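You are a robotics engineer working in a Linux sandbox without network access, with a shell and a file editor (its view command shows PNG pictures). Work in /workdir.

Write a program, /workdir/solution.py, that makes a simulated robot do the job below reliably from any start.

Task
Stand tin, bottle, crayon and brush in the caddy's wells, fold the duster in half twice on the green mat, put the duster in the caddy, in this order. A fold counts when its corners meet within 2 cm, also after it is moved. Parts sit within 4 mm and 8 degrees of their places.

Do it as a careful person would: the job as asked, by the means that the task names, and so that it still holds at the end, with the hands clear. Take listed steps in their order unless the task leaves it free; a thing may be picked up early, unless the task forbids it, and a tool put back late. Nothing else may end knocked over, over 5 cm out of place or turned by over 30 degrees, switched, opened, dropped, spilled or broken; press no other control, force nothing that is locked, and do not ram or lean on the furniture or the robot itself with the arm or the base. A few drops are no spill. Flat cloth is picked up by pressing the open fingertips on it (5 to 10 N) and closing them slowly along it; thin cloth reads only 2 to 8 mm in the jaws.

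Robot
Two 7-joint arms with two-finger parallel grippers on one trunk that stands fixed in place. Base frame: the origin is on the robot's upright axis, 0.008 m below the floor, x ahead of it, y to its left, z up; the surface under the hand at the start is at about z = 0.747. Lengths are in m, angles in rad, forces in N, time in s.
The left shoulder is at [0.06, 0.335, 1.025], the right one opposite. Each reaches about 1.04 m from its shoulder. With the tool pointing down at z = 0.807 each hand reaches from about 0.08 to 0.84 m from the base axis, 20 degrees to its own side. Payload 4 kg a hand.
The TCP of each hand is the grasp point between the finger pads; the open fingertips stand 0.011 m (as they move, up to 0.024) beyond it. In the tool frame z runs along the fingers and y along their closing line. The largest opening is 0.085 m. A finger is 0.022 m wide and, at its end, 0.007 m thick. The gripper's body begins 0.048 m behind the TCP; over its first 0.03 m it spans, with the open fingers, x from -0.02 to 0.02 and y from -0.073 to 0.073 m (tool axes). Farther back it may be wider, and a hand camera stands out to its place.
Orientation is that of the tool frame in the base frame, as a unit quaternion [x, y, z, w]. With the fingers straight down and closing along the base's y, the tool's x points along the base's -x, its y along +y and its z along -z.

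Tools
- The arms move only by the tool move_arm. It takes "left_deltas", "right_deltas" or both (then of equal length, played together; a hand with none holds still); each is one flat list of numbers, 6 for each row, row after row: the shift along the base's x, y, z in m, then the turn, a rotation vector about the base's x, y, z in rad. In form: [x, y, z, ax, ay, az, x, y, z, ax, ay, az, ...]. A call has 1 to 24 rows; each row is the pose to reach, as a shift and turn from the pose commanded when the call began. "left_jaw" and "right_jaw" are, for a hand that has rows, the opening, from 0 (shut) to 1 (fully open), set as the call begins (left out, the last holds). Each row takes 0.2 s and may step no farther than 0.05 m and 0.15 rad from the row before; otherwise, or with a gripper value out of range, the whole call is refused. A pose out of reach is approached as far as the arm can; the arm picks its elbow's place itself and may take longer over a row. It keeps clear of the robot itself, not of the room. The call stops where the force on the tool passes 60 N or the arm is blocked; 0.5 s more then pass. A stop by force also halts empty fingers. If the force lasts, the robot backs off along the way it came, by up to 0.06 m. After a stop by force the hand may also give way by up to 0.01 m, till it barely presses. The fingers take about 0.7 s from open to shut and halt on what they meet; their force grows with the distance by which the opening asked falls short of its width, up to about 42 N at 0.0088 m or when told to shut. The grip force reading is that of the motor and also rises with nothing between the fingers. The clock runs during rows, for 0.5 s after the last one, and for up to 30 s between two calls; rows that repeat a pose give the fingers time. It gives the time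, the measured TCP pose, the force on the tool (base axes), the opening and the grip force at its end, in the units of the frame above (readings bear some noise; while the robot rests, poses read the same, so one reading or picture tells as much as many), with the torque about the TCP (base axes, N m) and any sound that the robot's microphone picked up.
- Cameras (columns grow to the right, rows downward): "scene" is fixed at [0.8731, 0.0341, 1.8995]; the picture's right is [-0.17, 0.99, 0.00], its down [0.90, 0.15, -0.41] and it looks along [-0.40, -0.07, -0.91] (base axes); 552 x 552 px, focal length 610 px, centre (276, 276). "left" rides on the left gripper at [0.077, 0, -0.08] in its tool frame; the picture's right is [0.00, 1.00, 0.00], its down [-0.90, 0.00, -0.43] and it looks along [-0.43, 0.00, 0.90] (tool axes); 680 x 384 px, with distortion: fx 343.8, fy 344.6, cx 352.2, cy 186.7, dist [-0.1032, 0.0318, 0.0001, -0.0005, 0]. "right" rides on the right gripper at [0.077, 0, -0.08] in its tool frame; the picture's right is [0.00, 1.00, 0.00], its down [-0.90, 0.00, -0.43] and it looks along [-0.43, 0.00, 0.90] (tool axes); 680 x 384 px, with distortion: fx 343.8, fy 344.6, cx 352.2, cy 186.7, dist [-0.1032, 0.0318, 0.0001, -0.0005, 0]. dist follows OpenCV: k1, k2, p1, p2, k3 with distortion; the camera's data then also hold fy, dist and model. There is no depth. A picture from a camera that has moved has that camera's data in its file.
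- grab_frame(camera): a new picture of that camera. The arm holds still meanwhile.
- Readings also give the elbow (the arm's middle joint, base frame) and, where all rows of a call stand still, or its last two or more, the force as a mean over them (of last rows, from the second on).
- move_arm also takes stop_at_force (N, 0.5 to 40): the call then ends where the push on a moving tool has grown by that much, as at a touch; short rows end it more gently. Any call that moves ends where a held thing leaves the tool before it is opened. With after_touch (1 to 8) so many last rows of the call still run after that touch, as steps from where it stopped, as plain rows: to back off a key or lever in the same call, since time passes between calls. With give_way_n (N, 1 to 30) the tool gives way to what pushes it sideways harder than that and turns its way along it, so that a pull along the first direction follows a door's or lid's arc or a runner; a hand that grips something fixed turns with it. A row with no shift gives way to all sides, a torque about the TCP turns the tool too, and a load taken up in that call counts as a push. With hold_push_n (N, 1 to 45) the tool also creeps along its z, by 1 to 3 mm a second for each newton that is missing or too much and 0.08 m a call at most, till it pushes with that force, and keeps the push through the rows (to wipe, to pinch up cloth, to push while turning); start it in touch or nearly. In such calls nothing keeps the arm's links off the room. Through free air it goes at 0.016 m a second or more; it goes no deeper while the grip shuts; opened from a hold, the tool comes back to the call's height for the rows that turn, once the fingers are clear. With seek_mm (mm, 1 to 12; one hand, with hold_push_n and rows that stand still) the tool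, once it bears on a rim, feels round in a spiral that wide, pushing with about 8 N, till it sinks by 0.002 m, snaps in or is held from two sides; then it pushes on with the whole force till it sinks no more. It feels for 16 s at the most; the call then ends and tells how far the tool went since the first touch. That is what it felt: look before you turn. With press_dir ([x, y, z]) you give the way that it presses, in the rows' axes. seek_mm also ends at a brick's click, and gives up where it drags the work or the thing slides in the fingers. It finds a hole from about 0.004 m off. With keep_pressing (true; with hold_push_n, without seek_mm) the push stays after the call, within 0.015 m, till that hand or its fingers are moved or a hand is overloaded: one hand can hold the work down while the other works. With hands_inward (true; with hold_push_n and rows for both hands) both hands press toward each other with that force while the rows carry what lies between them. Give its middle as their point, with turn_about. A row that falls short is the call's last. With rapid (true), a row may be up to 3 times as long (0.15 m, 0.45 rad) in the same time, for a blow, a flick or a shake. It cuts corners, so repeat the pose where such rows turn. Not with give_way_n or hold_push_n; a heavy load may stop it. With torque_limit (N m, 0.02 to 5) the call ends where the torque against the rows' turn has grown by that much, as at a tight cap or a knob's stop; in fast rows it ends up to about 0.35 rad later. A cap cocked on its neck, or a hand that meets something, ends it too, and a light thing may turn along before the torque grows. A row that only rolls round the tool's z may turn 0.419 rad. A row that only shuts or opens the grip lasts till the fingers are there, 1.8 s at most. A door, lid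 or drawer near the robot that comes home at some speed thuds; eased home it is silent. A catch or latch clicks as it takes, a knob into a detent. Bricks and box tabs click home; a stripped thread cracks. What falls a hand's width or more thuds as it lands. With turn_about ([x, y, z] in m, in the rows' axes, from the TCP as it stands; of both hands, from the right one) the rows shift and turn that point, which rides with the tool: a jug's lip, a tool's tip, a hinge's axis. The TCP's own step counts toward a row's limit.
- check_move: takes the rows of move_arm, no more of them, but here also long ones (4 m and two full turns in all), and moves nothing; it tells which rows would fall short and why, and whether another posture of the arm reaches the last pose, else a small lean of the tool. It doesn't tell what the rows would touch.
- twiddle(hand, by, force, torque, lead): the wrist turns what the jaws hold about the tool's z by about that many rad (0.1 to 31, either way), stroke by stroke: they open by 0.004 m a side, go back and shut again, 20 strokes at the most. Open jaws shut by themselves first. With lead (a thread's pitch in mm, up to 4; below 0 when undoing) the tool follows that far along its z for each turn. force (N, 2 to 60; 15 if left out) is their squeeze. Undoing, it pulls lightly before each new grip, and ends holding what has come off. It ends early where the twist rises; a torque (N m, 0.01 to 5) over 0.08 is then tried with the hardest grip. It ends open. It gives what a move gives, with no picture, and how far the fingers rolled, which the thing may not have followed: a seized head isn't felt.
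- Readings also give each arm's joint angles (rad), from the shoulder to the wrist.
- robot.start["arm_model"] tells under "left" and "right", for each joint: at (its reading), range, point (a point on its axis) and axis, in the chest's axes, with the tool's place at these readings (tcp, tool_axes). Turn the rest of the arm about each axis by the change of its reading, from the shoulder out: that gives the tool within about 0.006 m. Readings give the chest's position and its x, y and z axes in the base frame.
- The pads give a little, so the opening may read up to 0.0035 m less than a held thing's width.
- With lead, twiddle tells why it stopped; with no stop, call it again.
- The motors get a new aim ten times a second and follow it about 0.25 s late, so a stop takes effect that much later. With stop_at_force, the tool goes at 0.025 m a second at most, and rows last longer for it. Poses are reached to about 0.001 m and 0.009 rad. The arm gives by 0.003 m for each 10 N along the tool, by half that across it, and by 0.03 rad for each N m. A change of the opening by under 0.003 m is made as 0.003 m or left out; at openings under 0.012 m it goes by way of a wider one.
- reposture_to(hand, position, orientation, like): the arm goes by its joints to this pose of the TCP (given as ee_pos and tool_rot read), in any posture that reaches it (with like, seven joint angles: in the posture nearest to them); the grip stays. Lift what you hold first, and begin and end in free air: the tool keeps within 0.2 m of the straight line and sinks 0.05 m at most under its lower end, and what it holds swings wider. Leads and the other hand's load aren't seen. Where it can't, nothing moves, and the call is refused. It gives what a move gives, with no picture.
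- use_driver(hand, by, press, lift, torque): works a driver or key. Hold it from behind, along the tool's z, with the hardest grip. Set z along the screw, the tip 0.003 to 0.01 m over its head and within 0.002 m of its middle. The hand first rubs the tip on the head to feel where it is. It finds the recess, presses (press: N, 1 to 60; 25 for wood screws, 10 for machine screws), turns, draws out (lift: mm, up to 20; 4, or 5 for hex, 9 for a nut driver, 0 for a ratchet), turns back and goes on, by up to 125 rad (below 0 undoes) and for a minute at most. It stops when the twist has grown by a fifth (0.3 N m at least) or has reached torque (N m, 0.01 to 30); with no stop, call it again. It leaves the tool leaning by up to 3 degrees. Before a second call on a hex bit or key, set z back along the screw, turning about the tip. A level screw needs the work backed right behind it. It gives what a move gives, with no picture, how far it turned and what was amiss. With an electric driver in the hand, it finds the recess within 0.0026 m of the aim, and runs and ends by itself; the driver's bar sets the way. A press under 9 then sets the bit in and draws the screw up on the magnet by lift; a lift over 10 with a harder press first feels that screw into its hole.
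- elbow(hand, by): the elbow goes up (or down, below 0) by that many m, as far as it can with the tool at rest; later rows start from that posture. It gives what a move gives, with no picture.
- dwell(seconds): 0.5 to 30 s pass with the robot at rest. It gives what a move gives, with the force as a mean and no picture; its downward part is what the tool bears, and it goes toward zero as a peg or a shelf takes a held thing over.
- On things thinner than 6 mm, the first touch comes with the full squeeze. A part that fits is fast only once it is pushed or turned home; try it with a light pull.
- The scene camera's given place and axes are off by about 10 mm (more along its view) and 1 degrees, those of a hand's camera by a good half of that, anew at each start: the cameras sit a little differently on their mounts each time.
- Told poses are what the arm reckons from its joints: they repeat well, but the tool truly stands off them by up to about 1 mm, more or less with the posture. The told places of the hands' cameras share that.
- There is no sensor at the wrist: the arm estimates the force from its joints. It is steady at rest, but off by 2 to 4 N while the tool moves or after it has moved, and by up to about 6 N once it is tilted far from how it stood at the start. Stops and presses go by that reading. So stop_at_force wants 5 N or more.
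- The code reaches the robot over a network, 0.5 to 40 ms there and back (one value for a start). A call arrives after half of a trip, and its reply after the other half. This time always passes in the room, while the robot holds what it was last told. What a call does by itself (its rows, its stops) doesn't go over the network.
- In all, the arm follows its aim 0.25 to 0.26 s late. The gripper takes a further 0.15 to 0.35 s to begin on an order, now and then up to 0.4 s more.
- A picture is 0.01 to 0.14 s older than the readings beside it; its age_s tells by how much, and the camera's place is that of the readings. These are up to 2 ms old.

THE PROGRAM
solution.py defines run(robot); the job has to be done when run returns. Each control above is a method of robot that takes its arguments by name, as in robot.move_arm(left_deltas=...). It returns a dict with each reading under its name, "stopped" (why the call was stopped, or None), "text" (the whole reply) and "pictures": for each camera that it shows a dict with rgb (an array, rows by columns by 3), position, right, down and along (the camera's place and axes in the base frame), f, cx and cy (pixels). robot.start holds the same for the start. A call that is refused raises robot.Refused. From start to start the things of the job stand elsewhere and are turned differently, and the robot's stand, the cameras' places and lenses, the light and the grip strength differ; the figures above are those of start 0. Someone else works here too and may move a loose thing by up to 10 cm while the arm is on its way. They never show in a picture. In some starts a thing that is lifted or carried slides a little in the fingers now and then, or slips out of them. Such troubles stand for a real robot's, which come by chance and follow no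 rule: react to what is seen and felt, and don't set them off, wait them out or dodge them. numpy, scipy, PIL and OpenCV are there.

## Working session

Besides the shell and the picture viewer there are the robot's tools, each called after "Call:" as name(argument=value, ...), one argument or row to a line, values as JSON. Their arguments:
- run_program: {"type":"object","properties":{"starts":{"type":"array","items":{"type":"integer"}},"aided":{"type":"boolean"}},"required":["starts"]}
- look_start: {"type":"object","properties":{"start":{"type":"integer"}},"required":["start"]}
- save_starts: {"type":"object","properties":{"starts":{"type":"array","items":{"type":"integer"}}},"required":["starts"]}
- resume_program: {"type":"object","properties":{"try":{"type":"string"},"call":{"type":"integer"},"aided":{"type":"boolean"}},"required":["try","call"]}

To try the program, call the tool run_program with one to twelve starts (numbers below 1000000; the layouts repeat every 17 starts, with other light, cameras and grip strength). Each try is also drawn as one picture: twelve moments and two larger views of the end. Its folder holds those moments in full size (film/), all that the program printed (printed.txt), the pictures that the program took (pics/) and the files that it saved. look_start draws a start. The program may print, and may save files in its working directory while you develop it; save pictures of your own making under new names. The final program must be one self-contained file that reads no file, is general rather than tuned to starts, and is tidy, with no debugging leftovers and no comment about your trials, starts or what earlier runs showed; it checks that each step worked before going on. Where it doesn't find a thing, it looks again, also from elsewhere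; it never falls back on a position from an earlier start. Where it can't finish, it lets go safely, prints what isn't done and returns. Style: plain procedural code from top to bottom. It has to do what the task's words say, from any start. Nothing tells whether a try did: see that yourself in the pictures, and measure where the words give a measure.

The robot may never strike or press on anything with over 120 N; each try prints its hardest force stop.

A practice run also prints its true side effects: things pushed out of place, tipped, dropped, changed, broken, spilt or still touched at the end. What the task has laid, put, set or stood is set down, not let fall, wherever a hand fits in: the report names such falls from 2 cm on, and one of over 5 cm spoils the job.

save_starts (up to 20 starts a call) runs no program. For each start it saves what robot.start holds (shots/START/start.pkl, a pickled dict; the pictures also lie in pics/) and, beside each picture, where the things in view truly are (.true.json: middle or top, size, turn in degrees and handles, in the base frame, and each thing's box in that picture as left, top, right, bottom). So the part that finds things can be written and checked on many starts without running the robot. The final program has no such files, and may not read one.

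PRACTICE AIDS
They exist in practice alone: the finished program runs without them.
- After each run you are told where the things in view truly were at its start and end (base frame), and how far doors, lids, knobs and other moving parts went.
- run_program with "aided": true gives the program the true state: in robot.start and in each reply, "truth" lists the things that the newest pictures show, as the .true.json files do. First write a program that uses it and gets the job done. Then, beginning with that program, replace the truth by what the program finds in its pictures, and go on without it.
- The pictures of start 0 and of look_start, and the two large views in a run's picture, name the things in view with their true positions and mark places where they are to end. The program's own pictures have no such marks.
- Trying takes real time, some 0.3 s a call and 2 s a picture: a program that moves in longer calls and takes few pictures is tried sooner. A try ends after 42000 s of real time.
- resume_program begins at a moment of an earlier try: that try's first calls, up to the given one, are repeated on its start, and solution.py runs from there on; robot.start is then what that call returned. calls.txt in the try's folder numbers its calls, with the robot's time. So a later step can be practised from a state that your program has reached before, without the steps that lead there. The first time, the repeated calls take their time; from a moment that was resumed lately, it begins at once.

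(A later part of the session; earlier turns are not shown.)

```bash
cd /workdir/dev; cat h_fold.py z_run.py x_dbg.py
```

```text
# ---------------------------------------------------------------- folding the duster

def bounds(sight, along):
    """The middle of the smallest rectangle round the outline, that of its axes which is nearest to `along`, and its size along and across that."""
    angle = np.radians(cv2.minAreaRect((1000 * sight["line"][:, :2]).astype(np.float32))[2])
    frame = [0, 0, bearing(along) + wrap(angle - bearing(along), np.pi / 2)]
    points = local(frame, sight["line"])
    return placed(frame, (points.min(0) + points.max(0)) / 2), heading(frame[2]), np.ptp(points, axis=0)[:2]


def fold_once(tips):
    """Lift the open duster by its middle line, so that its halves hang together, and lay them down as one.

    The crease comes toward the robot, and the right hand keeps hold of it. Gives the sight of it and the way the crease faces, or None."""
    centre = placed(S["work"], [-0.025, 0, 0])
    middles = (tips + np.roll(tips, 1, 0)) / 2
    k = np.argmax(local(S["work"], middles)[:, 1])
    line = middles[k] - middles[k - 2]
    along, crease = unit(line + np.cross(UP, middles[k - 1] - middles[k - 3])), -heading(bearing(centre + [0.2, 0, 0]))
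    spin = wrap(bearing(crease) - np.pi / 2 - bearing(along))
    ridges = {hand: (tips.mean(0) - SENSE[hand] * (line @ along / 2 - 0.035) * along, bearing(along)) for hand in HANDS}
    if not (take_cloth(ridges, spin, either_way=False) and lay_out(HANDS, spin, centre + 0.06 * crease, crease, SIDE / 2 - 0.02, roll=0.45)):
        return None
    release(["left"], 0.045 * crease)
    travel("left", *overlook("left", centre), JAW)
    sight = read_duster([look("left")], centre, 0.36)
    if sight["area"] < 0.38 * SIDE ** 2:
        return None
    _, crease, size = bounds(sight, crease)
    print('FOLD1', size.round(3), 'area %.3f' % (sight["area"] / SIDE ** 2), gaps())  # DBG
    return (sight, crease) if np.hypot(2 * size[0] - SIDE, size[1] - SIDE) < 0.03 else None


def farthest(line, out):
    """The tip of an outline along `out`; where two layers end a little apart, the point between their tips."""
    return np.mean([line[np.argmax(line @ heading(bearing(out) + aside))] for aside in (-0.5, 0.5)], 0)


def corner_of(hand, near, first, second):
    """The outermost corner of the layers near this place along two directions, from the hand's camera; or None."""
    line = read_duster([look(hand)], near, 0.08)["line"]
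    if not len(line):
        return None
    line = line[np.linalg.norm(line - line[np.argmax(line @ (first + second))], axis=1) < 0.035]
    return at_height((line @ first).max() * first + (line @ second).max() * second, 0)


def corner_on_pad(hand, out):
    """How far the corner that lies on the finger toward `out` reaches up its pad, and beyond its middle; or None."""
    (place, axes), view = tool_pose(hand), look(hand)
    beyond, depth = [each.ravel() for each in np.meshgrid(np.arange(-0.004, 0.045, 0.0005), np.arange(0.004, 0.04, 0.0005))]
    pad = np.stack([beyond, np.full_like(depth, np.sign(axes[:, 1] @ out) * (opening(hand) / 2 - 0.002)), tip_reach(opening(hand)) - depth], 1)
    cloth = sample(colours(view)["cloth"], project(view, place + pad @ axes.T)) > 0.9
    k = np.argmax(np.where(cloth, beyond + depth, -1))
    return (depth[k], beyond[k]) if cloth.sum() > 100 else None


def scoop_pose(spot, along, out, height=0.002, width=JAW):
    """The tool pose that leans toward `out`, with its camera toward `along` and its lower fingertip at the spot."""
    axes = turn(SCOOP * np.cross(UP, out)) @ tool_axes(bearing(along))
    return tip_pose(spot - width / 2 * np.cos(SCOOP) * out, height, axes, width)


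def scoop_jaws(hand, spot, along, out, width):
    """Bring the jaws to this opening in steps, the lower finger staying at the spot."""
    for step in np.linspace(opening(hand), width, int(abs(width - opening(hand)) / 0.015) + 2)[1:]:
        if step > opening(hand):
            go(hand, *scoop_pose(spot, along, out, 0.004, step))
        set_jaw(hand, step, wait=2 if step else 4)
        go(hand, *scoop_pose(spot, along, out, 0.004, step))


def trace_crease(corner, along, out):
    """Let the crease run through the right hand's opened fingers up to this corner, and close on it there."""
    spot = corner - 0.016 * out - 0.018 * along
    held = at_height(fingertips("right"), 0)
    scoop_jaws("right", held, along, out, 0.028)
    if not go("right", *scoop_pose(spot - 0.05 * along, along, out, width=0.028), speed=0.06, wait=1):
        return False
    corner = corner_of("right", corner, along, out)
    if corner is None:
        return False
    spot += ((corner - spot) @ along - 0.018) * along
    go("right", *scoop_pose(spot, along, out, width=0.028), speed=0.04, wait=1)
    S['oc']('crease', "right")  # DBG
    scoop_jaws("right", spot, along, out, 0.0)
    return holds_cloth("right")


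def trace_hem(spot, corner, along, out):
    """Slip a finger of the left hand under the hem where it is raised, run it along to the corner, and close on both layers.

    Gives where the corner is in the fingers, as corner_on_pad does."""
    way_in = [scoop_pose(spot + step, along, out, height) for step, height in (
        (0.08 * out, 0.1), (0.06 * out, 0.02), (0.04 * out, 0.002), (0.0, 0.002), (0.025 * along, 0.002))]
    if not (travel("left", *way_in[0], JAW) and move(speed=0.07, wait=1, left=way_in[1:])):
        return None
    corner = corner_of("left", corner, along, out)
    if corner is None:
        return None
    spot = corner - 0.012 * along - 0.015 * out
    grip = go("left", *scoop_pose(spot, along, out), speed=0.04, wait=1) and corner_on_pad("left", out)
    S['oc']('traced %s' % mm(grip or 0), "left")  # DBG
    if grip:
        scoop_jaws("left", spot, along, out, 0.0)
    return grip if holds_cloth("left") else None


def fold_again(sight, crease):
    """Take the left end of the halved duster by its crease and its loose corners, and turn that half over onto the other.

    Tells whether the hands held it all the way."""
    way = np.cross(UP, crease)
    closed, loose, target = [farthest(sight["line"], unit(out)) for out in (crease - way, -crease - way, way - crease)]
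    oc = watcher(target, way)  # DBG
    S['oc'] = oc  # DBG

    def axes(hand, angle):
        if hand == "left":
            return turn((0.6 * np.cos(angle) + 0.15) * np.cross(way, UP)) @ tool_axes(bearing(-crease))
        return turn(0.65 * np.cross(UP, crease)) @ tool_axes(bearing(-way) - angle)

    def turn_over(marks):
        goals = {"left": target - (grip[0] - 0.003) * way + grip[1] * crease, "right": target - 0.017 * way + (SIDE / 2 - 0.028) * crease}
        return move(speed=0.08, wait=1, **{hand: [
            reaching_pose(hand, starts[hand] + part * (goals[hand] - starts[hand]), height, axes(hand, angle))
            for part, height, angle in marks] for hand in HANDS}) and all(map(holds_cloth, HANDS))

    travel("left", *scoop_pose(closed - 0.14 * way - 0.08 * crease, -crease, -way, 0.15))
    if not trace_crease(closed, -way, crease):
        return False
    starts = {"right": fingertips("right") + 0.01 * way - 0.02 * crease}
    go("right", *reaching_pose("right", starts["right"], 0.065, axes("right", 0.3)), speed=0.05, wait=1)
    grip = trace_hem(starts["right"] - 0.018 * crease, loose, -crease, -way)
    if not grip:
        return False
    oc('closed', 'left')  # DBG
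    starts["left"] = fingertips("left")
    if not turn_over([(0.15, 0.045, 1.0), (0.35, 0.085, 1.4), (0.55, 0.095, 1.9), (0.75, 0.07, 2.4), (0.88, 0.04, 2.8)]):
        return False
    target = corner_of("left", target, way, -crease)
    oc('aim %s' % target, 'left')  # DBG
    if target is None or not turn_over([(1.0, 0.005, 3.14)]):
        return False
    oc('down', 'left')  # DBG
    set_jaw("right", 0.016)
    go("right", *reaching_pose("right", fingertips("right") + 0.02 * crease, 0.01, axes("right", 3.14), 0.016), speed=0.05)
    go("right", *reaching_pose("right", fingertips("right") + 0.04 * crease, 0.05, axes("right", 3.14), 0.016), speed=0.05)
    oc('right off', 'left')  # DBG
    park("right")
    shift("left", 0.003 * UP, width=0.014, wait=4)
    go("left", *reaching_pose("left", fingertips("left") + 0.012 * way, 0.04, axes("left", 3.14), 0.016), speed=0.05)
    oc('away', 'left')  # DBG
    return True


def take_folded(sight, crease):
    """Raise the folded duster's closed corner with the left hand, run a finger of the right under the creases to their end, and close on it.

    Gives the way that the held corner points, or None."""
    way = np.cross(UP, crease)
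    back, out = unit(crease - way), unit(crease + way)
    closed, corner = farthest(sight["line"], back), farthest(sight["line"], out)
    oc = watcher(farthest(sight["line"], -back), way)  # DBG
    travel("right", *scoop_pose(corner - 0.07 * way + 0.07 * crease, way, crease, 0.08), JAW)
    if not nip_corner("left", closed, back, -out):
        return None
    oc('nipped', 'left')  # DBG
    held, axes = closed - 0.025 * crease, turn(0.65 * np.cross(way, UP)) @ tool_axes(bearing(-out) - 0.3)
    go("left", *reaching_pose("left", held, 0.055, axes), speed=0.05, wait=1)
    oc('raised', 'left', 0.1)  # DBG
    line = read_duster([look("right")], corner, 0.12)["line"]
    if not (len(line) and holds_cloth("left")):
        return None
    corner = farthest(line, out)
    way = heading(bearing(corner - held))
    crease = np.cross(way, UP)
    spot, out = held + 0.022 * way - 0.014 * crease, unit(crease + way)
    if not move(speed=0.07, wait=1, right=[scoop_pose(spot + step, way, crease, height) for step, height in (
            (0.06 * crease + 0.03 * way, 0.02), (0.045 * crease, 0.002), (0.0, 0.002))]):
        return None
    oc('under', 'right', 0.1)  # DBG
    go("right", *scoop_pose(corner - 0.06 * way - 0.018 * crease, way, crease), speed=0.05)
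    go("left", *reaching_pose("left", held - 0.012 * way, 0.008, axes), speed=0.05)
    set_jaw("left", 0.016)
    shift("left", -0.04 * way + 0.03 * UP, speed=0.06)
    park("left")
    corner = corner_of("right", corner, way, crease)
    if corner is None:
        return None
    along = np.cross(UP, out)
    spot = corner - 0.014 * out + 0.007 * along
    move(speed=0.04, wait=1, right=[scoop_pose(spot - 0.012 * way, way, crease), scoop_pose(spot, along, out)])
    print('on pad', mm(corner_on_pad("right", out) or 0)); oc('traced', 'right')  # DBG
    scoop_jaws("right", spot, along, out, 0.0)
    oc('closed', 'right')  # DBG
    if not (holds_cloth("right") and carry_cloth(["right"], [(spot - 0.025 * out, 0.045, 0.0, 0.5 * along)], speed=0.06, wait=1)):
        return None
    view = look("right")
    left_lying = sample(colours(view)["cloth"], project(view, level_grid(spot - 0.004 * out, 0.008, 0.002, 0.001))).mean()
    oc('lifted %.2f' % left_lying, 'right', 0.1)  # DBG
    if left_lying > 0.3:
        go("right", *scoop_pose(spot, along, out, 0.006, 0.0), speed=0.06)
        return None
    return out


def lay_in_tray(out):
    """Hang the folded duster from the held corner, which points along `out`, and draw it into the tray over a corner of the rim.

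    Tells whether it lies there as it was folded."""
    hold, length, tray = at_height(fingertips("right"), 0), SIDE / np.sqrt(2) - 0.028, placed(S["caddy"], TRAY)
    direction = max((heading(S["caddy"][2] + quarter * np.pi / 4) for quarter in (1, 3)), key=lambda each: each @ out)
    lifts = [(hold - back * out, height, 0.0, roll * np.cross(UP, out)) for back, height, roll in (
        (0.01, 0.07, 0.4), (0.09, length, 0.1), (0.1, length + 0.1, 0.0))]
    spin = wrap(bearing(direction) - bearing(out))
    if not (carry_cloth(["right"], lifts, speed=0.08, wait=2) and lay_out(
            ["right"], spin, tray + 0.081 * direction, direction, length, roll=0.4, floor=TRAY_FLOOR + 0.002, over=0.08)):
        return False
    print('LAID', opening('right'))  # DBG
    release(["right"], 0.025 * direction)
    sight = see_duster(tray)
    size, reach = bounds(sight, direction)[2], np.abs(local(S["caddy"], sight["line"]) - TRAY)[:, :2].max()
    print('STOWED', size.round(3), 'area %.3f' % (sight["area"] / SIDE ** 2), gaps(), round(reach, 3), 'off', mm(local([*tray[:2], bearing(direction)], bounds(sight, direction)[0])), 'turn %.0f' % np.degrees(wrap(bearing(bounds(sight, direction)[1]) - S["caddy"][2], np.pi / 2)))  # DBG
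    print('   own', own(direction))  # DBG
    return np.abs(size - SIDE / 2).max() < 0.025 and reach < TRAY_HALF + 0.008


def stow_duster(sight, crease):
    """Take the twice folded duster off the mat and lay it in the tray. Tells whether it lies there as it was folded."""
    for _ in range(4):
        check_caddy([0, 0, CADDY_TOP])
        sight = see_duster(sight["line"].mean(0))
        _, crease, size = bounds(sight, crease)
        print('FOLD2', size.round(3), 'area %.3f' % (sight["area"] / SIDE ** 2), gaps(), own(np.cross(UP, crease)))  # DBG
        if np.abs(size - SIDE / 2).max() > 0.018:
            return False
        out = take_folded(sight, crease)
        if out is not None:
            return lay_in_tray(out)
        put_down()
    return False


def put_duster_away():
    """Spread the duster, fold it twice and stow it; where a step goes wrong, begin again with spreading it."""
    choose_workplace()
    print('CLOTH', S["work"].round(3))  # DBG
    for attempt in range(8):
        tips = spread_duster(np.vstack([S["heap"], at_height(S["work"], 0)]).mean(0), anew=attempt > 0 or S.get('v', {}).get('anew'))
        print('FLAT', S["now"]["time"])  # DBG
        halved = fold_once(tips)
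        if halved and fold_again(*halved) and stow_duster(*halved):
            return
        print('REDO', S["now"]["time"], [opening(h) for h in HANDS]); peek()  # DBG
        put_down()
        if S["now"]["time"] > S.get('redo', 1e9): break  # DBG
    raise RuntimeError("the duster would not stay folded")


# ---------------------------------------------------------------- the job

def run(robot):
    S.clear()
    S.update(robot=robot, now=robot.start, table=TABLE_GUESS, poses={}, mount={camera: np.zeros(6) for camera in HANDS + ("scene",)})
    S.update(limit=1700, redo=1100)  # DBG
    to_do = [f"stand the {name} in its well" for name in THINGS] + ["fold the duster twice and put it in the caddy"]
    try:
        learn_bench()
        for name in THINGS:
            stand_thing(name)
            to_do.pop(0)
        put_duster_away()
        to_do.pop(0)
        to_do += [f"stand the {name} in its well" for name in THINGS if not stands_in_well(name)]
    except (RuntimeError, robot.Refused) as trouble:
        print("Stopped:", trouble)
    except Exception:  # DBG
        import traceback; traceback.print_exc(file=LOG); traceback.print_exc()  # DBG
    for hand in HANDS:
        park(hand)
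    for step in to_do:
        print("Not done:", step)
    save()  # DBG


import pickle, time, sys
PICS = []
NAMES = {'tin': 'wax tin', 'bottle': 'oil bottle', 'crayon': 'filler crayon', 'brush': 'buffing brush'}
np.set_printoptions(suppress=True, linewidth=200)
def keep(view, reply):
    f = sys._getframe(2); tags = []
    while f is not None and len(tags) < 3: tags.append(f.f_code.co_name); f = f.f_back
    PICS.append(dict(view, truth=reply.get('truth'), tag='<'.join(tags), t=S['now']['time'], S={k: (dict(v) if isinstance(v, dict) else v) for k, v in S.items() if k not in ('robot', 'now', 'truth', 'oc')}))
    for t in reply.get('truth') or []:
        S.setdefault('truth', {})[t['name'] + ('' if 'centre' in t else ' top')] = t
def tr(name, key=None):
    t = S.get('truth', {}).get(NAMES.get(name, name))
    if t is None: return np.nan if key else ''
    return np.array(t[key]) if key else ' '.join(str(t[k]) for k in ('centre', 'yaw', 'tilt', 'own_corners', 'lies_open') if k in t)
def save():
    pickle.dump(PICS, open('pics.pkl', 'wb'))
def say(tag, h):
    n = S['now']
    extra = [l for l in n['text'].split('\n') if not l.startswith(('left_', 'right_', 'time', 'chest', 'left joints', 'right joints'))]
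    print(tag, n['time'], h, n[h + '_ee_pos'], 'F', n[h + '_ft_force'], 'w', n[h + '_gripper_width'], 'gf', n[h + '_gripper_force'], 'q', np.round(n[h + '_joint angles'], 1).tolist(), [e[:150] for e in extra] or '')
_print = print
LOG = open('log.txt', 'w')
def print(*a):
    _print('%3d' % len(PICS), *a, file=LOG, flush=True)

MOVES = open('moves.txt', 'w')
def trace(paths):
    n = S['now']
    for h in paths: _print(len(PICS), n['time'], h, n[h + '_ee_pos'], np.round(n[h + '_joint angles'], 1).tolist(), n[h + '_ft_force'], n[h + '_gripper_width'], file=MOVES, flush=True)

def ortho(views, centre, half, n=360):
    g = level_grid(centre, half, 2 * half / n, 0.001)[:n, :n][::-1, ::-1]
    num = den = 0
    for k, v in enumerate(views):
        px = project(v, g); w = (sample(unhidden(v), px) + 1e-3) * sample(np.ones(v['rgb'].shape[:2]), px) * (1 if k == 0 else 1e-2)
        num = num + sample(v['rgb'], px) * w[..., None]; den = den + w[..., None]
    a = np.ascontiguousarray((num / np.maximum(den, 1e-9)).astype(np.uint8))
    return a, lambda p: (int((centre[1] + half - p[1]) / (2 * half) * n - .5), int((centre[0] + half - p[0]) / (2 * half) * n - .5))
def sketch(s, centre, half):
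    if half > .3 and len(s['line']): centre = (s['line'].max(0) + s['line'].min(0)) / 2; half = max(.13, np.ptp(s['line'], axis=0).max() / 2 + .03)
    a, px = ortho(s['views'], centre, half)
    for p in s['line'][::2]: cv2.circle(a, px(p), 0, (0, 255, 255))
    for c in s['corners']: cv2.circle(a, px(c['tip']), 3, (255, 0, 0)); cv2.putText(a, '%d' % (100 * c['rating']), px(c['tip']), 0, .45, (255, 255, 255))
    oc = tr('duster', 'own_corners')
    if np.ndim(oc):
        for p in oc: cv2.drawMarker(a, px(p), (0, 0, 255), cv2.MARKER_CROSS, 7)
        for c in s['corners']:
            if c['rating'] > .08: print('      corner', c['tip'][:2].round(3), 'r %.2f' % c['rating'], np.round(c['info'], 1), np.round(c['lengths'], 2), 'd %.0f' % (1000 * np.linalg.norm(oc - c['tip'], axis=1).min()))
    print('  duster area %.4f' % s['area'], tr('duster'))
    cv2.putText(a, str(len(PICS)), (3, 14), 0, .5, (255, 255, 255))
    cv2.imwrite('d%03d.png' % len(PICS), a[..., ::-1])
def peek():
    a = look('scene')['rgb']; a = cv2.resize(a[60:500, 80:520], (360, 360), interpolation=cv2.INTER_AREA)
    print('  peek', [opening(h) for h in HANDS], tr('duster'))
    cv2.putText(a, str(len(PICS)), (3, 14), 0, .5, (255, 255, 255)); cv2.imwrite('d%03d.png' % len(PICS), a[..., ::-1])
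def resume(robot):
    import glob
    d = min((pickle.load(open(f, 'rb')) for f in glob.glob('/workdir/dev/rp/*.pkl')), key=lambda d: abs(d['t'] - robot.start['time']) / 100 + np.linalg.norm(d['p'] - robot.start['left_ee_pos']))
    S.clear(); S.update(d['S']); S.update(robot=robot, now=robot.start); S.setdefault('grip', {})
def snap(hand, p, half=0.06):
    v = look(hand); c = project(v, p); r = int(half * v['f'] / np.linalg.norm(p - v['position']))
    a = cv2.getRectSubPix(v['rgb'], (2 * r, 2 * r), (float(c[0]), float(c[1]))); a = cv2.resize(a, (360, 360), interpolation=cv2.INTER_CUBIC)
    cv2.putText(a, str(len(PICS)), (3, 14), 0, .5, (255, 255, 255)); cv2.imwrite('d%03d.png' % len(PICS), a[..., ::-1])
def gaps():
    c = tr('duster', 'own_corners')
    if not np.ndim(c): return ''
    return 'gaps %s z %s' % ([int(1000 * np.linalg.norm(c[i] - c[j])) for i, j in ((0, 1), (2, 3), (1, 2), (3, 0), (0, 2), (1, 3))], (1000 * (c[:, 2] - S['table'])).round())
def mm(a): return np.round(1000 * np.array(a)).astype(int)
def peek():
    v = look('scene'); p = tr('duster', 'centre'); c = project(v, p); r = int(0.22 * v['f'] / np.linalg.norm(p - v['position']))
    a = cv2.getRectSubPix(v['rgb'], (2 * r, 2 * r), (float(c[0]), float(c[1]))); a = cv2.resize(a, (360, 360), interpolation=cv2.INTER_CUBIC)
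    print('  peek', [opening(h) for h in HANDS], gaps())
    cv2.putText(a, str(len(PICS)), (3, 14), 0, .5, (255, 255, 255)); cv2.imwrite('d%03d.png' % len(PICS), a[..., ::-1])
def own(out):
    c = tr('duster', 'own_corners')
    return mm(local([*c.mean(0)[:2], bearing(out)], c)).tolist() if np.ndim(c) else ''
def turn_number():
    import os
    k = len(os.listdir('/workdir/dev/count')); open('/workdir/dev/count/%d' % k, 'w'); return k
def watcher(origin, way):
    frame = [*origin[:2], bearing(way)]
    def oc(tag, hand='scene', half=0.07):
        peek() if hand == 'scene' else snap(hand, fingertips(hand), half)
        c = tr('duster', 'own_corners')
        print('  ', tag, mm(local(frame, c)).tolist() if np.ndim(c) else '', [opening(h) for h in HANDS])
    return oc
def kinks():
    c = tr('duster', 'own_corners')
    if not np.ndim(c): return ''
    d = c[0] - c.mean(0)
    r = min((least_squares(lambda p: (p[:2] + SIDE / 2 ** .5 * np.array([heading(p[2] + sg * k * np.pi / 2)[:2] for k in range(4)]) - c[:, :2]).ravel(), np.r_[c.mean(0)[:2], bearing(d)], loss='cauchy', f_scale=.005) for sg in (1, -1)), key=lambda r: r.cost)
    return ' '.join('%d/%d' % (1000 * e, 1000 * z) for e, z in zip(np.linalg.norm(r.fun.reshape(4, 2), axis=1), c[:, 2] - S['table']))
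def peek():
    v = look('scene'); p = tr('duster', 'centre'); p = p if np.ndim(p) else at_height(S['work'], 0); c = project(v, p); r = int(0.25 * v['f'] / np.linalg.norm(p - v['position']))
    a = cv2.getRectSubPix(v['rgb'], (2 * r, 2 * r), (float(c[0]), float(c[1]))); a = cv2.resize(a, (360, 360), interpolation=cv2.INTER_CUBIC)
    print('  peek', [opening(h) for h in HANDS], gaps())
    cv2.putText(a, str(len(PICS)), (3, 14), 0, .5, (255, 255, 255)); cv2.imwrite('d%03d.png' % len(PICS), a[..., ::-1])
```

```bash
cd /workdir/dev; cat e_sight.py; cat r.sh w.sh s.py l.sh sub.py y12.py y13.py rp.py; ls ../runs | tail -15
```

```text
# ---------------------------------------------------------------- seeing the duster

def choose_workplace():
    """The frame of the square on which the duster is spread: on the mat, clear of the caddy and before the robot."""
    rim = local(S["mat"], placed(S["caddy"], outline(*CADDY_HALF, 0, 0, 0.01)[0]))
    ahead = max(-MAT_HALF[0] + 0.055 + SIDE / 2, local(S["mat"], [0.53, 0.12, 0])[0])
    aside = np.clip(local(S["mat"], [0.5, 0.12, 0])[1], rim[:, 1].max() + 0.06 + SIDE / 2, MAT_HALF[1] - 0.04 - SIDE / 2)
    S["work"] = np.r_[placed(S["mat"], [ahead, aside, 0])[:2], S["mat"][2]]


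def duster_outline(views, centre, half):
    """The duster's outline as points 2 mm apart, anticlockwise, and for each whether the mat shows beside it."""
    grid = level_grid(centre, half, 0.001, 0.001)
    cloth, seen = True, False
    for view in views:
        pixels = project(view, grid)
        shows = sample(unhidden(view), pixels) > 0.99
        cloth, seen = cloth & ((sample(colours(view)["cloth"], pixels) > 0.6) | ~shows), seen | shows
    seen &= (np.abs(local(S["mat"], grid)[..., :2]) < MAT_HALF - 0.004).all(-1) | (ground(grid) > 0)
    patch = largest_patch(cv2.morphologyEx((cloth & seen).astype(np.uint8), cv2.MORPH_OPEN, np.ones((3, 3))))
    if patch.sum() < 800:
        return np.zeros((0, 3)), np.zeros(0, bool)
    column, row = max(cv2.findContours(patch.astype(np.uint8), cv2.RETR_EXTERNAL, cv2.CHAIN_APPROX_NONE)[0], key=len)[:, 0].T
    line = ndimage.gaussian_filter1d(grid[row, column], 1.5, axis=0, mode="wrap")
    run = np.cumsum(np.linalg.norm(line - np.roll(line, 1, 0), axis=1))
    picks = np.searchsorted(run, np.arange(0, run[-1], 0.002))
    return line[picks], cv2.erode(seen.astype(np.uint8), np.ones((5, 5)), borderValue=0)[row, column][picks] > 0


def fit_line(points):
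    """A point on the line through these points, its direction along them and how far they stray from it."""
    middle = points.mean(0)
    along = np.linalg.svd(points - middle, full_matrices=False)[2][0]
    along = along * np.sign(along @ (points[-1] - points[0]))
    return middle, along, np.cross(points - middle, along)[:, 2].std()


def find_corners(views, line, clear):
    """The pointed places of an outline, each with its tip, its two sides and how much it looks like a flat corner (0 to 1)."""
    if len(line) < 50:
        return []
    back, ahead = unit(np.roll(line, 12, 0) - line), unit(np.roll(line, -12, 0) - line)
    angles = np.arctan2(np.cross(ahead, back)[:, 2], (ahead * back).sum(1)) % (2 * np.pi)
    corners = []
    for i in np.flatnonzero((angles < 2.45) & (angles == ndimage.minimum_filter1d(angles, 21, mode="wrap")) & clear):
        arms = [np.take(line, i + way * np.arange(3, min(160, len(line) // 2)), axis=0, mode="wrap") for way in (1, -1)]
        (first, along, stray), (second, other, other_stray) = [fit_line(arm[:17]) for arm in arms]
        angle = np.arctan2(np.cross(along, other)[2], along @ other)
        tip = first + along * np.cross(second - first, other)[2] / max(np.sin(angle), 0.1)
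        blunt = np.linalg.norm(tip - line[i])
        tip = tip if blunt < 0.008 else line[i]
        lengths = [next((0.002 * n for n in range(10, len(arm), 3) if fit_line(arm[:n])[2] > 0.0007 + 0.000012 * n), 0.002 * len(arm)) for arm in arms]
        wedge = tip + np.array([a * along + b * other for a in np.arange(0.005, 0.055, 0.0025) for b in np.arange(0.005, 0.06 - a, 0.0025)])
        shades = [sample(cv2.GaussianBlur(contrast_image(view), (0, 0), 1.0), project(view, wedge)) for view in views
                  if sample(unhidden(view), project(view, wedge)).min() > 0.99]
        uneven = np.mean([np.linalg.norm(shade.std(0)) for shade in shades]) if shades else 3.0
        height = max(end_height(views, tip, -unit(3 * a + b)) for a, b in ((along, other), (other, along)))
        doubt = np.sum(np.square([(angle - np.pi / 2) / 0.15, max(stray, other_stray) / 0.0012, blunt / 0.008, uneven / 4, height / 0.007]))
        corners.append(dict(tip=tip, index=i, sides=(along, other), lengths=lengths, angle=angle, inward=unit(along + other), rating=1 / (1 + doubt),
                            pointed=1.05 < angle < 1.85 and blunt < 0.006))
        corners[-1]["info"] = (np.degrees(angle), 1000 * max(stray, other_stray), 1000 * blunt, uneven, 1000 * height)  # DBG
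    return corners


def straight_edges(sight):
    """The long straight stretches of the outline, as (first end, second end) anticlockwise."""
    line = sight["line"]
    for first in range(0, len(line), 3):
        for count in range(min(164, len(line) // 2), 84, -4):
            picks = (first + np.arange(count)) % len(line)
            middle, along, _ = fit_line(line[picks])
            if np.abs(np.cross(line[picks] - middle, along)[:, 2]).max() < 0.006 and sight["clear"][picks].all():
                yield tuple(middle + along * ((line[end] - middle) @ along) for end in picks[[0, -1]])
                break


def end_height(views, end, out):
    """How high the duster stands where it ends along `out`, from how differently the two cameras see that end."""
    grid = level_grid(end, 0.04, 0.0005, 0.001)
    reaches, slopes = [], []
    for view in views:
        camera = camera_pose(view)[0]
        patch = largest_patch(sample(colours(view)["cloth"], project(view, grid)) > 0.6)
        reaches.append((grid[patch] @ out).max(initial=end @ out))
        slopes.append((end - camera) @ out / (camera[2] - S["table"]))
    return (reaches[0] - reaches[-1]) * (slopes[0] - slopes[-1]) / max((slopes[0] - slopes[-1]) ** 2, 0.1)


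def read_duster(views, centre, half):
    line, clear = duster_outline(views, centre, half)
    area = np.cross(line, np.roll(line, -1, 0))[:, 2].sum() / 2
    sight = dict(views=views, line=line, clear=clear, area=area, corners=find_corners(views, line, clear))
    sketch(sight, centre, half)  # DBG
    return sight


def overlook(hand, centre):
    """The pose from which the hand's camera looks down on this place from the hand's own side."""
    yaw = S["work"][2] - SENSE[hand] * np.pi / 2
    place = at_height(centre, 0.35) + 0.14 * heading(yaw)
    return place, reaching(hand, place, tool_axes(yaw))


def see_duster(centre):
    """Look down on the duster from both sides, with both hands empty."""
    for _ in range(3):
        travel_both({hand: overlook(hand, centre) for hand in HANDS}, JAW)
        sight = read_duster([look(hand) for hand in HANDS], centre, 0.36)
        if sight["area"] > 0.008 and np.linalg.norm((sight["line"].mean(0) - centre)[:2]) < 0.13:
            S["heap"] = np.zeros((0, 3))
            return sight
        if sight["area"] <= 0.008:
            note_duster(survey("left"))
        centre = (sight["line"] if sight["area"] > 0.008 else np.vstack([S["heap"], centre])).mean(0)
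    raise RuntimeError("the duster was not found")
#!/bin/bash
# r.sh n scale ncols : logs and all pictures of the last n runs
cd /workdir; for r in $(ls runs | tail -${1:-1}); do echo $r; dev/l.sh $r "duster area|  corner |peek|left the tool"; done; ALL=1 dev/w.sh ${2:-0.75} ${3:-4} $(ls runs | tail -${1:-1})
#!/bin/bash
# w.sh scale ncols run[:first[:last]]... ; only the pictures of rounds unless ALL=1
cd /workdir; python3 - "$@" <<'P'
import sys,glob,cv2,re,os,numpy as np
sc,nc=float(sys.argv[1]),int(sys.argv[2]); ims=[]
for a in sys.argv[3:]:
    R,*ab=a.split(':'); ab=[int(x) for x in ab]+[0,9999][len(ab):]; R='runs/'+R
    ns={int(l.split()[0]) for l in open(R+'/log.txt') if re.search('ROUND|FOLD|STOWED',l)}
    ims+=[cv2.imread(f) for f in sorted(glob.glob(R+'/d[0-9]*.png')) for n in [int(f.split('/d')[-1][:3])] if ab[0]<=n<=ab[1] and (os.environ.get('ALL') or n in ns)]
    if not os.environ.get('PACK'): ims+=[np.zeros((360,360,3),np.uint8)]*(-len(ims)%nc)
ims+=[np.zeros((360,360,3),np.uint8)]*(-len(ims)%nc)
o=np.vstack([np.hstack(ims[i:i+nc]) for i in range(0,len(ims),nc)]);cv2.imwrite('dev/t.png',cv2.resize(o,None,fx=sc,fy=sc,interpolation=cv2.INTER_AREA))
P
import sys,glob,re
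for R in sorted(glob.glob('/workdir/runs/%s*'%sys.argv[1])):
    o=[]
    for l in open(R+'/log.txt'):
        if 'CLOTH' in l: o=[]
        elif 'ROUND' in l: o.append(' '+re.search(r'area (\S+)',l).group(1).replace('0.','').replace('1.0','10'))
        elif 'by hem' in l: o.append('O' if 'over' in l else 'H')
        elif 'kite' in l: m=re.search(r'kite \[ *(\d+)',l); o.append('K'+(m.group(1)[:2] if m else '-'))
        elif 'fetch' in l: o.append('F')
        elif 'untuck' in l: o.append('t')
        elif 'uncurl' in l: o.append('c')
        elif 'CYCLE' in l: o.append(' <%d>\n   '%l.count('True'))
        elif 'FAILED' in l: o.append(' FAILED')
    print(R[18:],''.join(o))
#!/bin/bash
# cloth part of the log, short
cd /workdir; R=${1:-$(ls -d runs/* | tail -1)}; [ -d "$R" ] || R=runs/$R
(grep -q CLOTH $R/log.txt && sed -n '/CLOTH/,$p' $R/log.txt || cat $R/log.txt) | sed 's/ gf.*q \[[^]]*\]//' | grep -Ev "${2:-duster area|  corner |peek}" | cut -c1-${3:-170}
def sub(f,a,b):
    f='/workdir/dev/'+f;s=open(f).read(); assert s.count(a)==1,(f,a[:60],s.count(a)); open(f,'w').write(s.replace(a,b))
def redef(f,name,b):
    import re
    f='/workdir/dev/'+f;s=open(f).read();m=re.search(r'^def %s\(.*?(?=\n\n\n|\n*\Z)'%name,s,re.S|re.M);assert m,name
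    t=s[:m.start()]+b.strip('\n')+s[m.end():] if b else s[:m.start()]+s[m.end():].lstrip('\n')
    open(f,'w').write(t)


def run(robot):
    resume(robot)
    try:
        centre = at_height(S["work"], 0)
        S['v'] = [dict(deep=0.016), dict(deep=0.022), dict(deep=0.012)][turn_number()]
        sight = see_duster(centre)
        middle, crease, size = bounds(sight, -heading(bearing(centre + [0.2, 0, 0])))
        print('result', stow_duster(sight, crease))
    except Exception as e:
        import traceback; traceback.print_exc(file=LOG)
    finally:
        save()


def run(robot):
    resume(robot)
    try:
        S['v'] = dict(anew=True, press=turn_number() % 2 == 0); S['redo'] = 0; S['limit'] = S['now']['time'] + 300
        put_duster_away()
    except Exception as e:
        import traceback; traceback.print_exc(file=LOG)
    finally:
        save()
import sys,pickle
for a in sys.argv[1:]:
    R,n=a.split(':'); n=int(n)
    P=pickle.load(open('/workdir/runs/%s/pics.pkl'%R,'rb'))[n-1]
    l=[l for l in open('/workdir/runs/%s/calls.txt'%R) if 'grab_frame' in l]
    N=len(pickle.load(open('/workdir/runs/%s/pics.pkl'%R,'rb')))
    pickle.dump(dict(S=P['S'],t=P['t'],p=P['hands']['left'][0]),open('/workdir/dev/rp/%s_%d.pkl'%(R,n),'wb'))
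    print(R,n,P['t'],l[n-1+len(l)-N].strip()[:50])
089_start2
090_start2
091_start2
092_start2
093_start2
094_start2
095_start2
096_start2
097_start2
098_start2
099_start2
100_start2
101_start2
102_start4
103_start12
```

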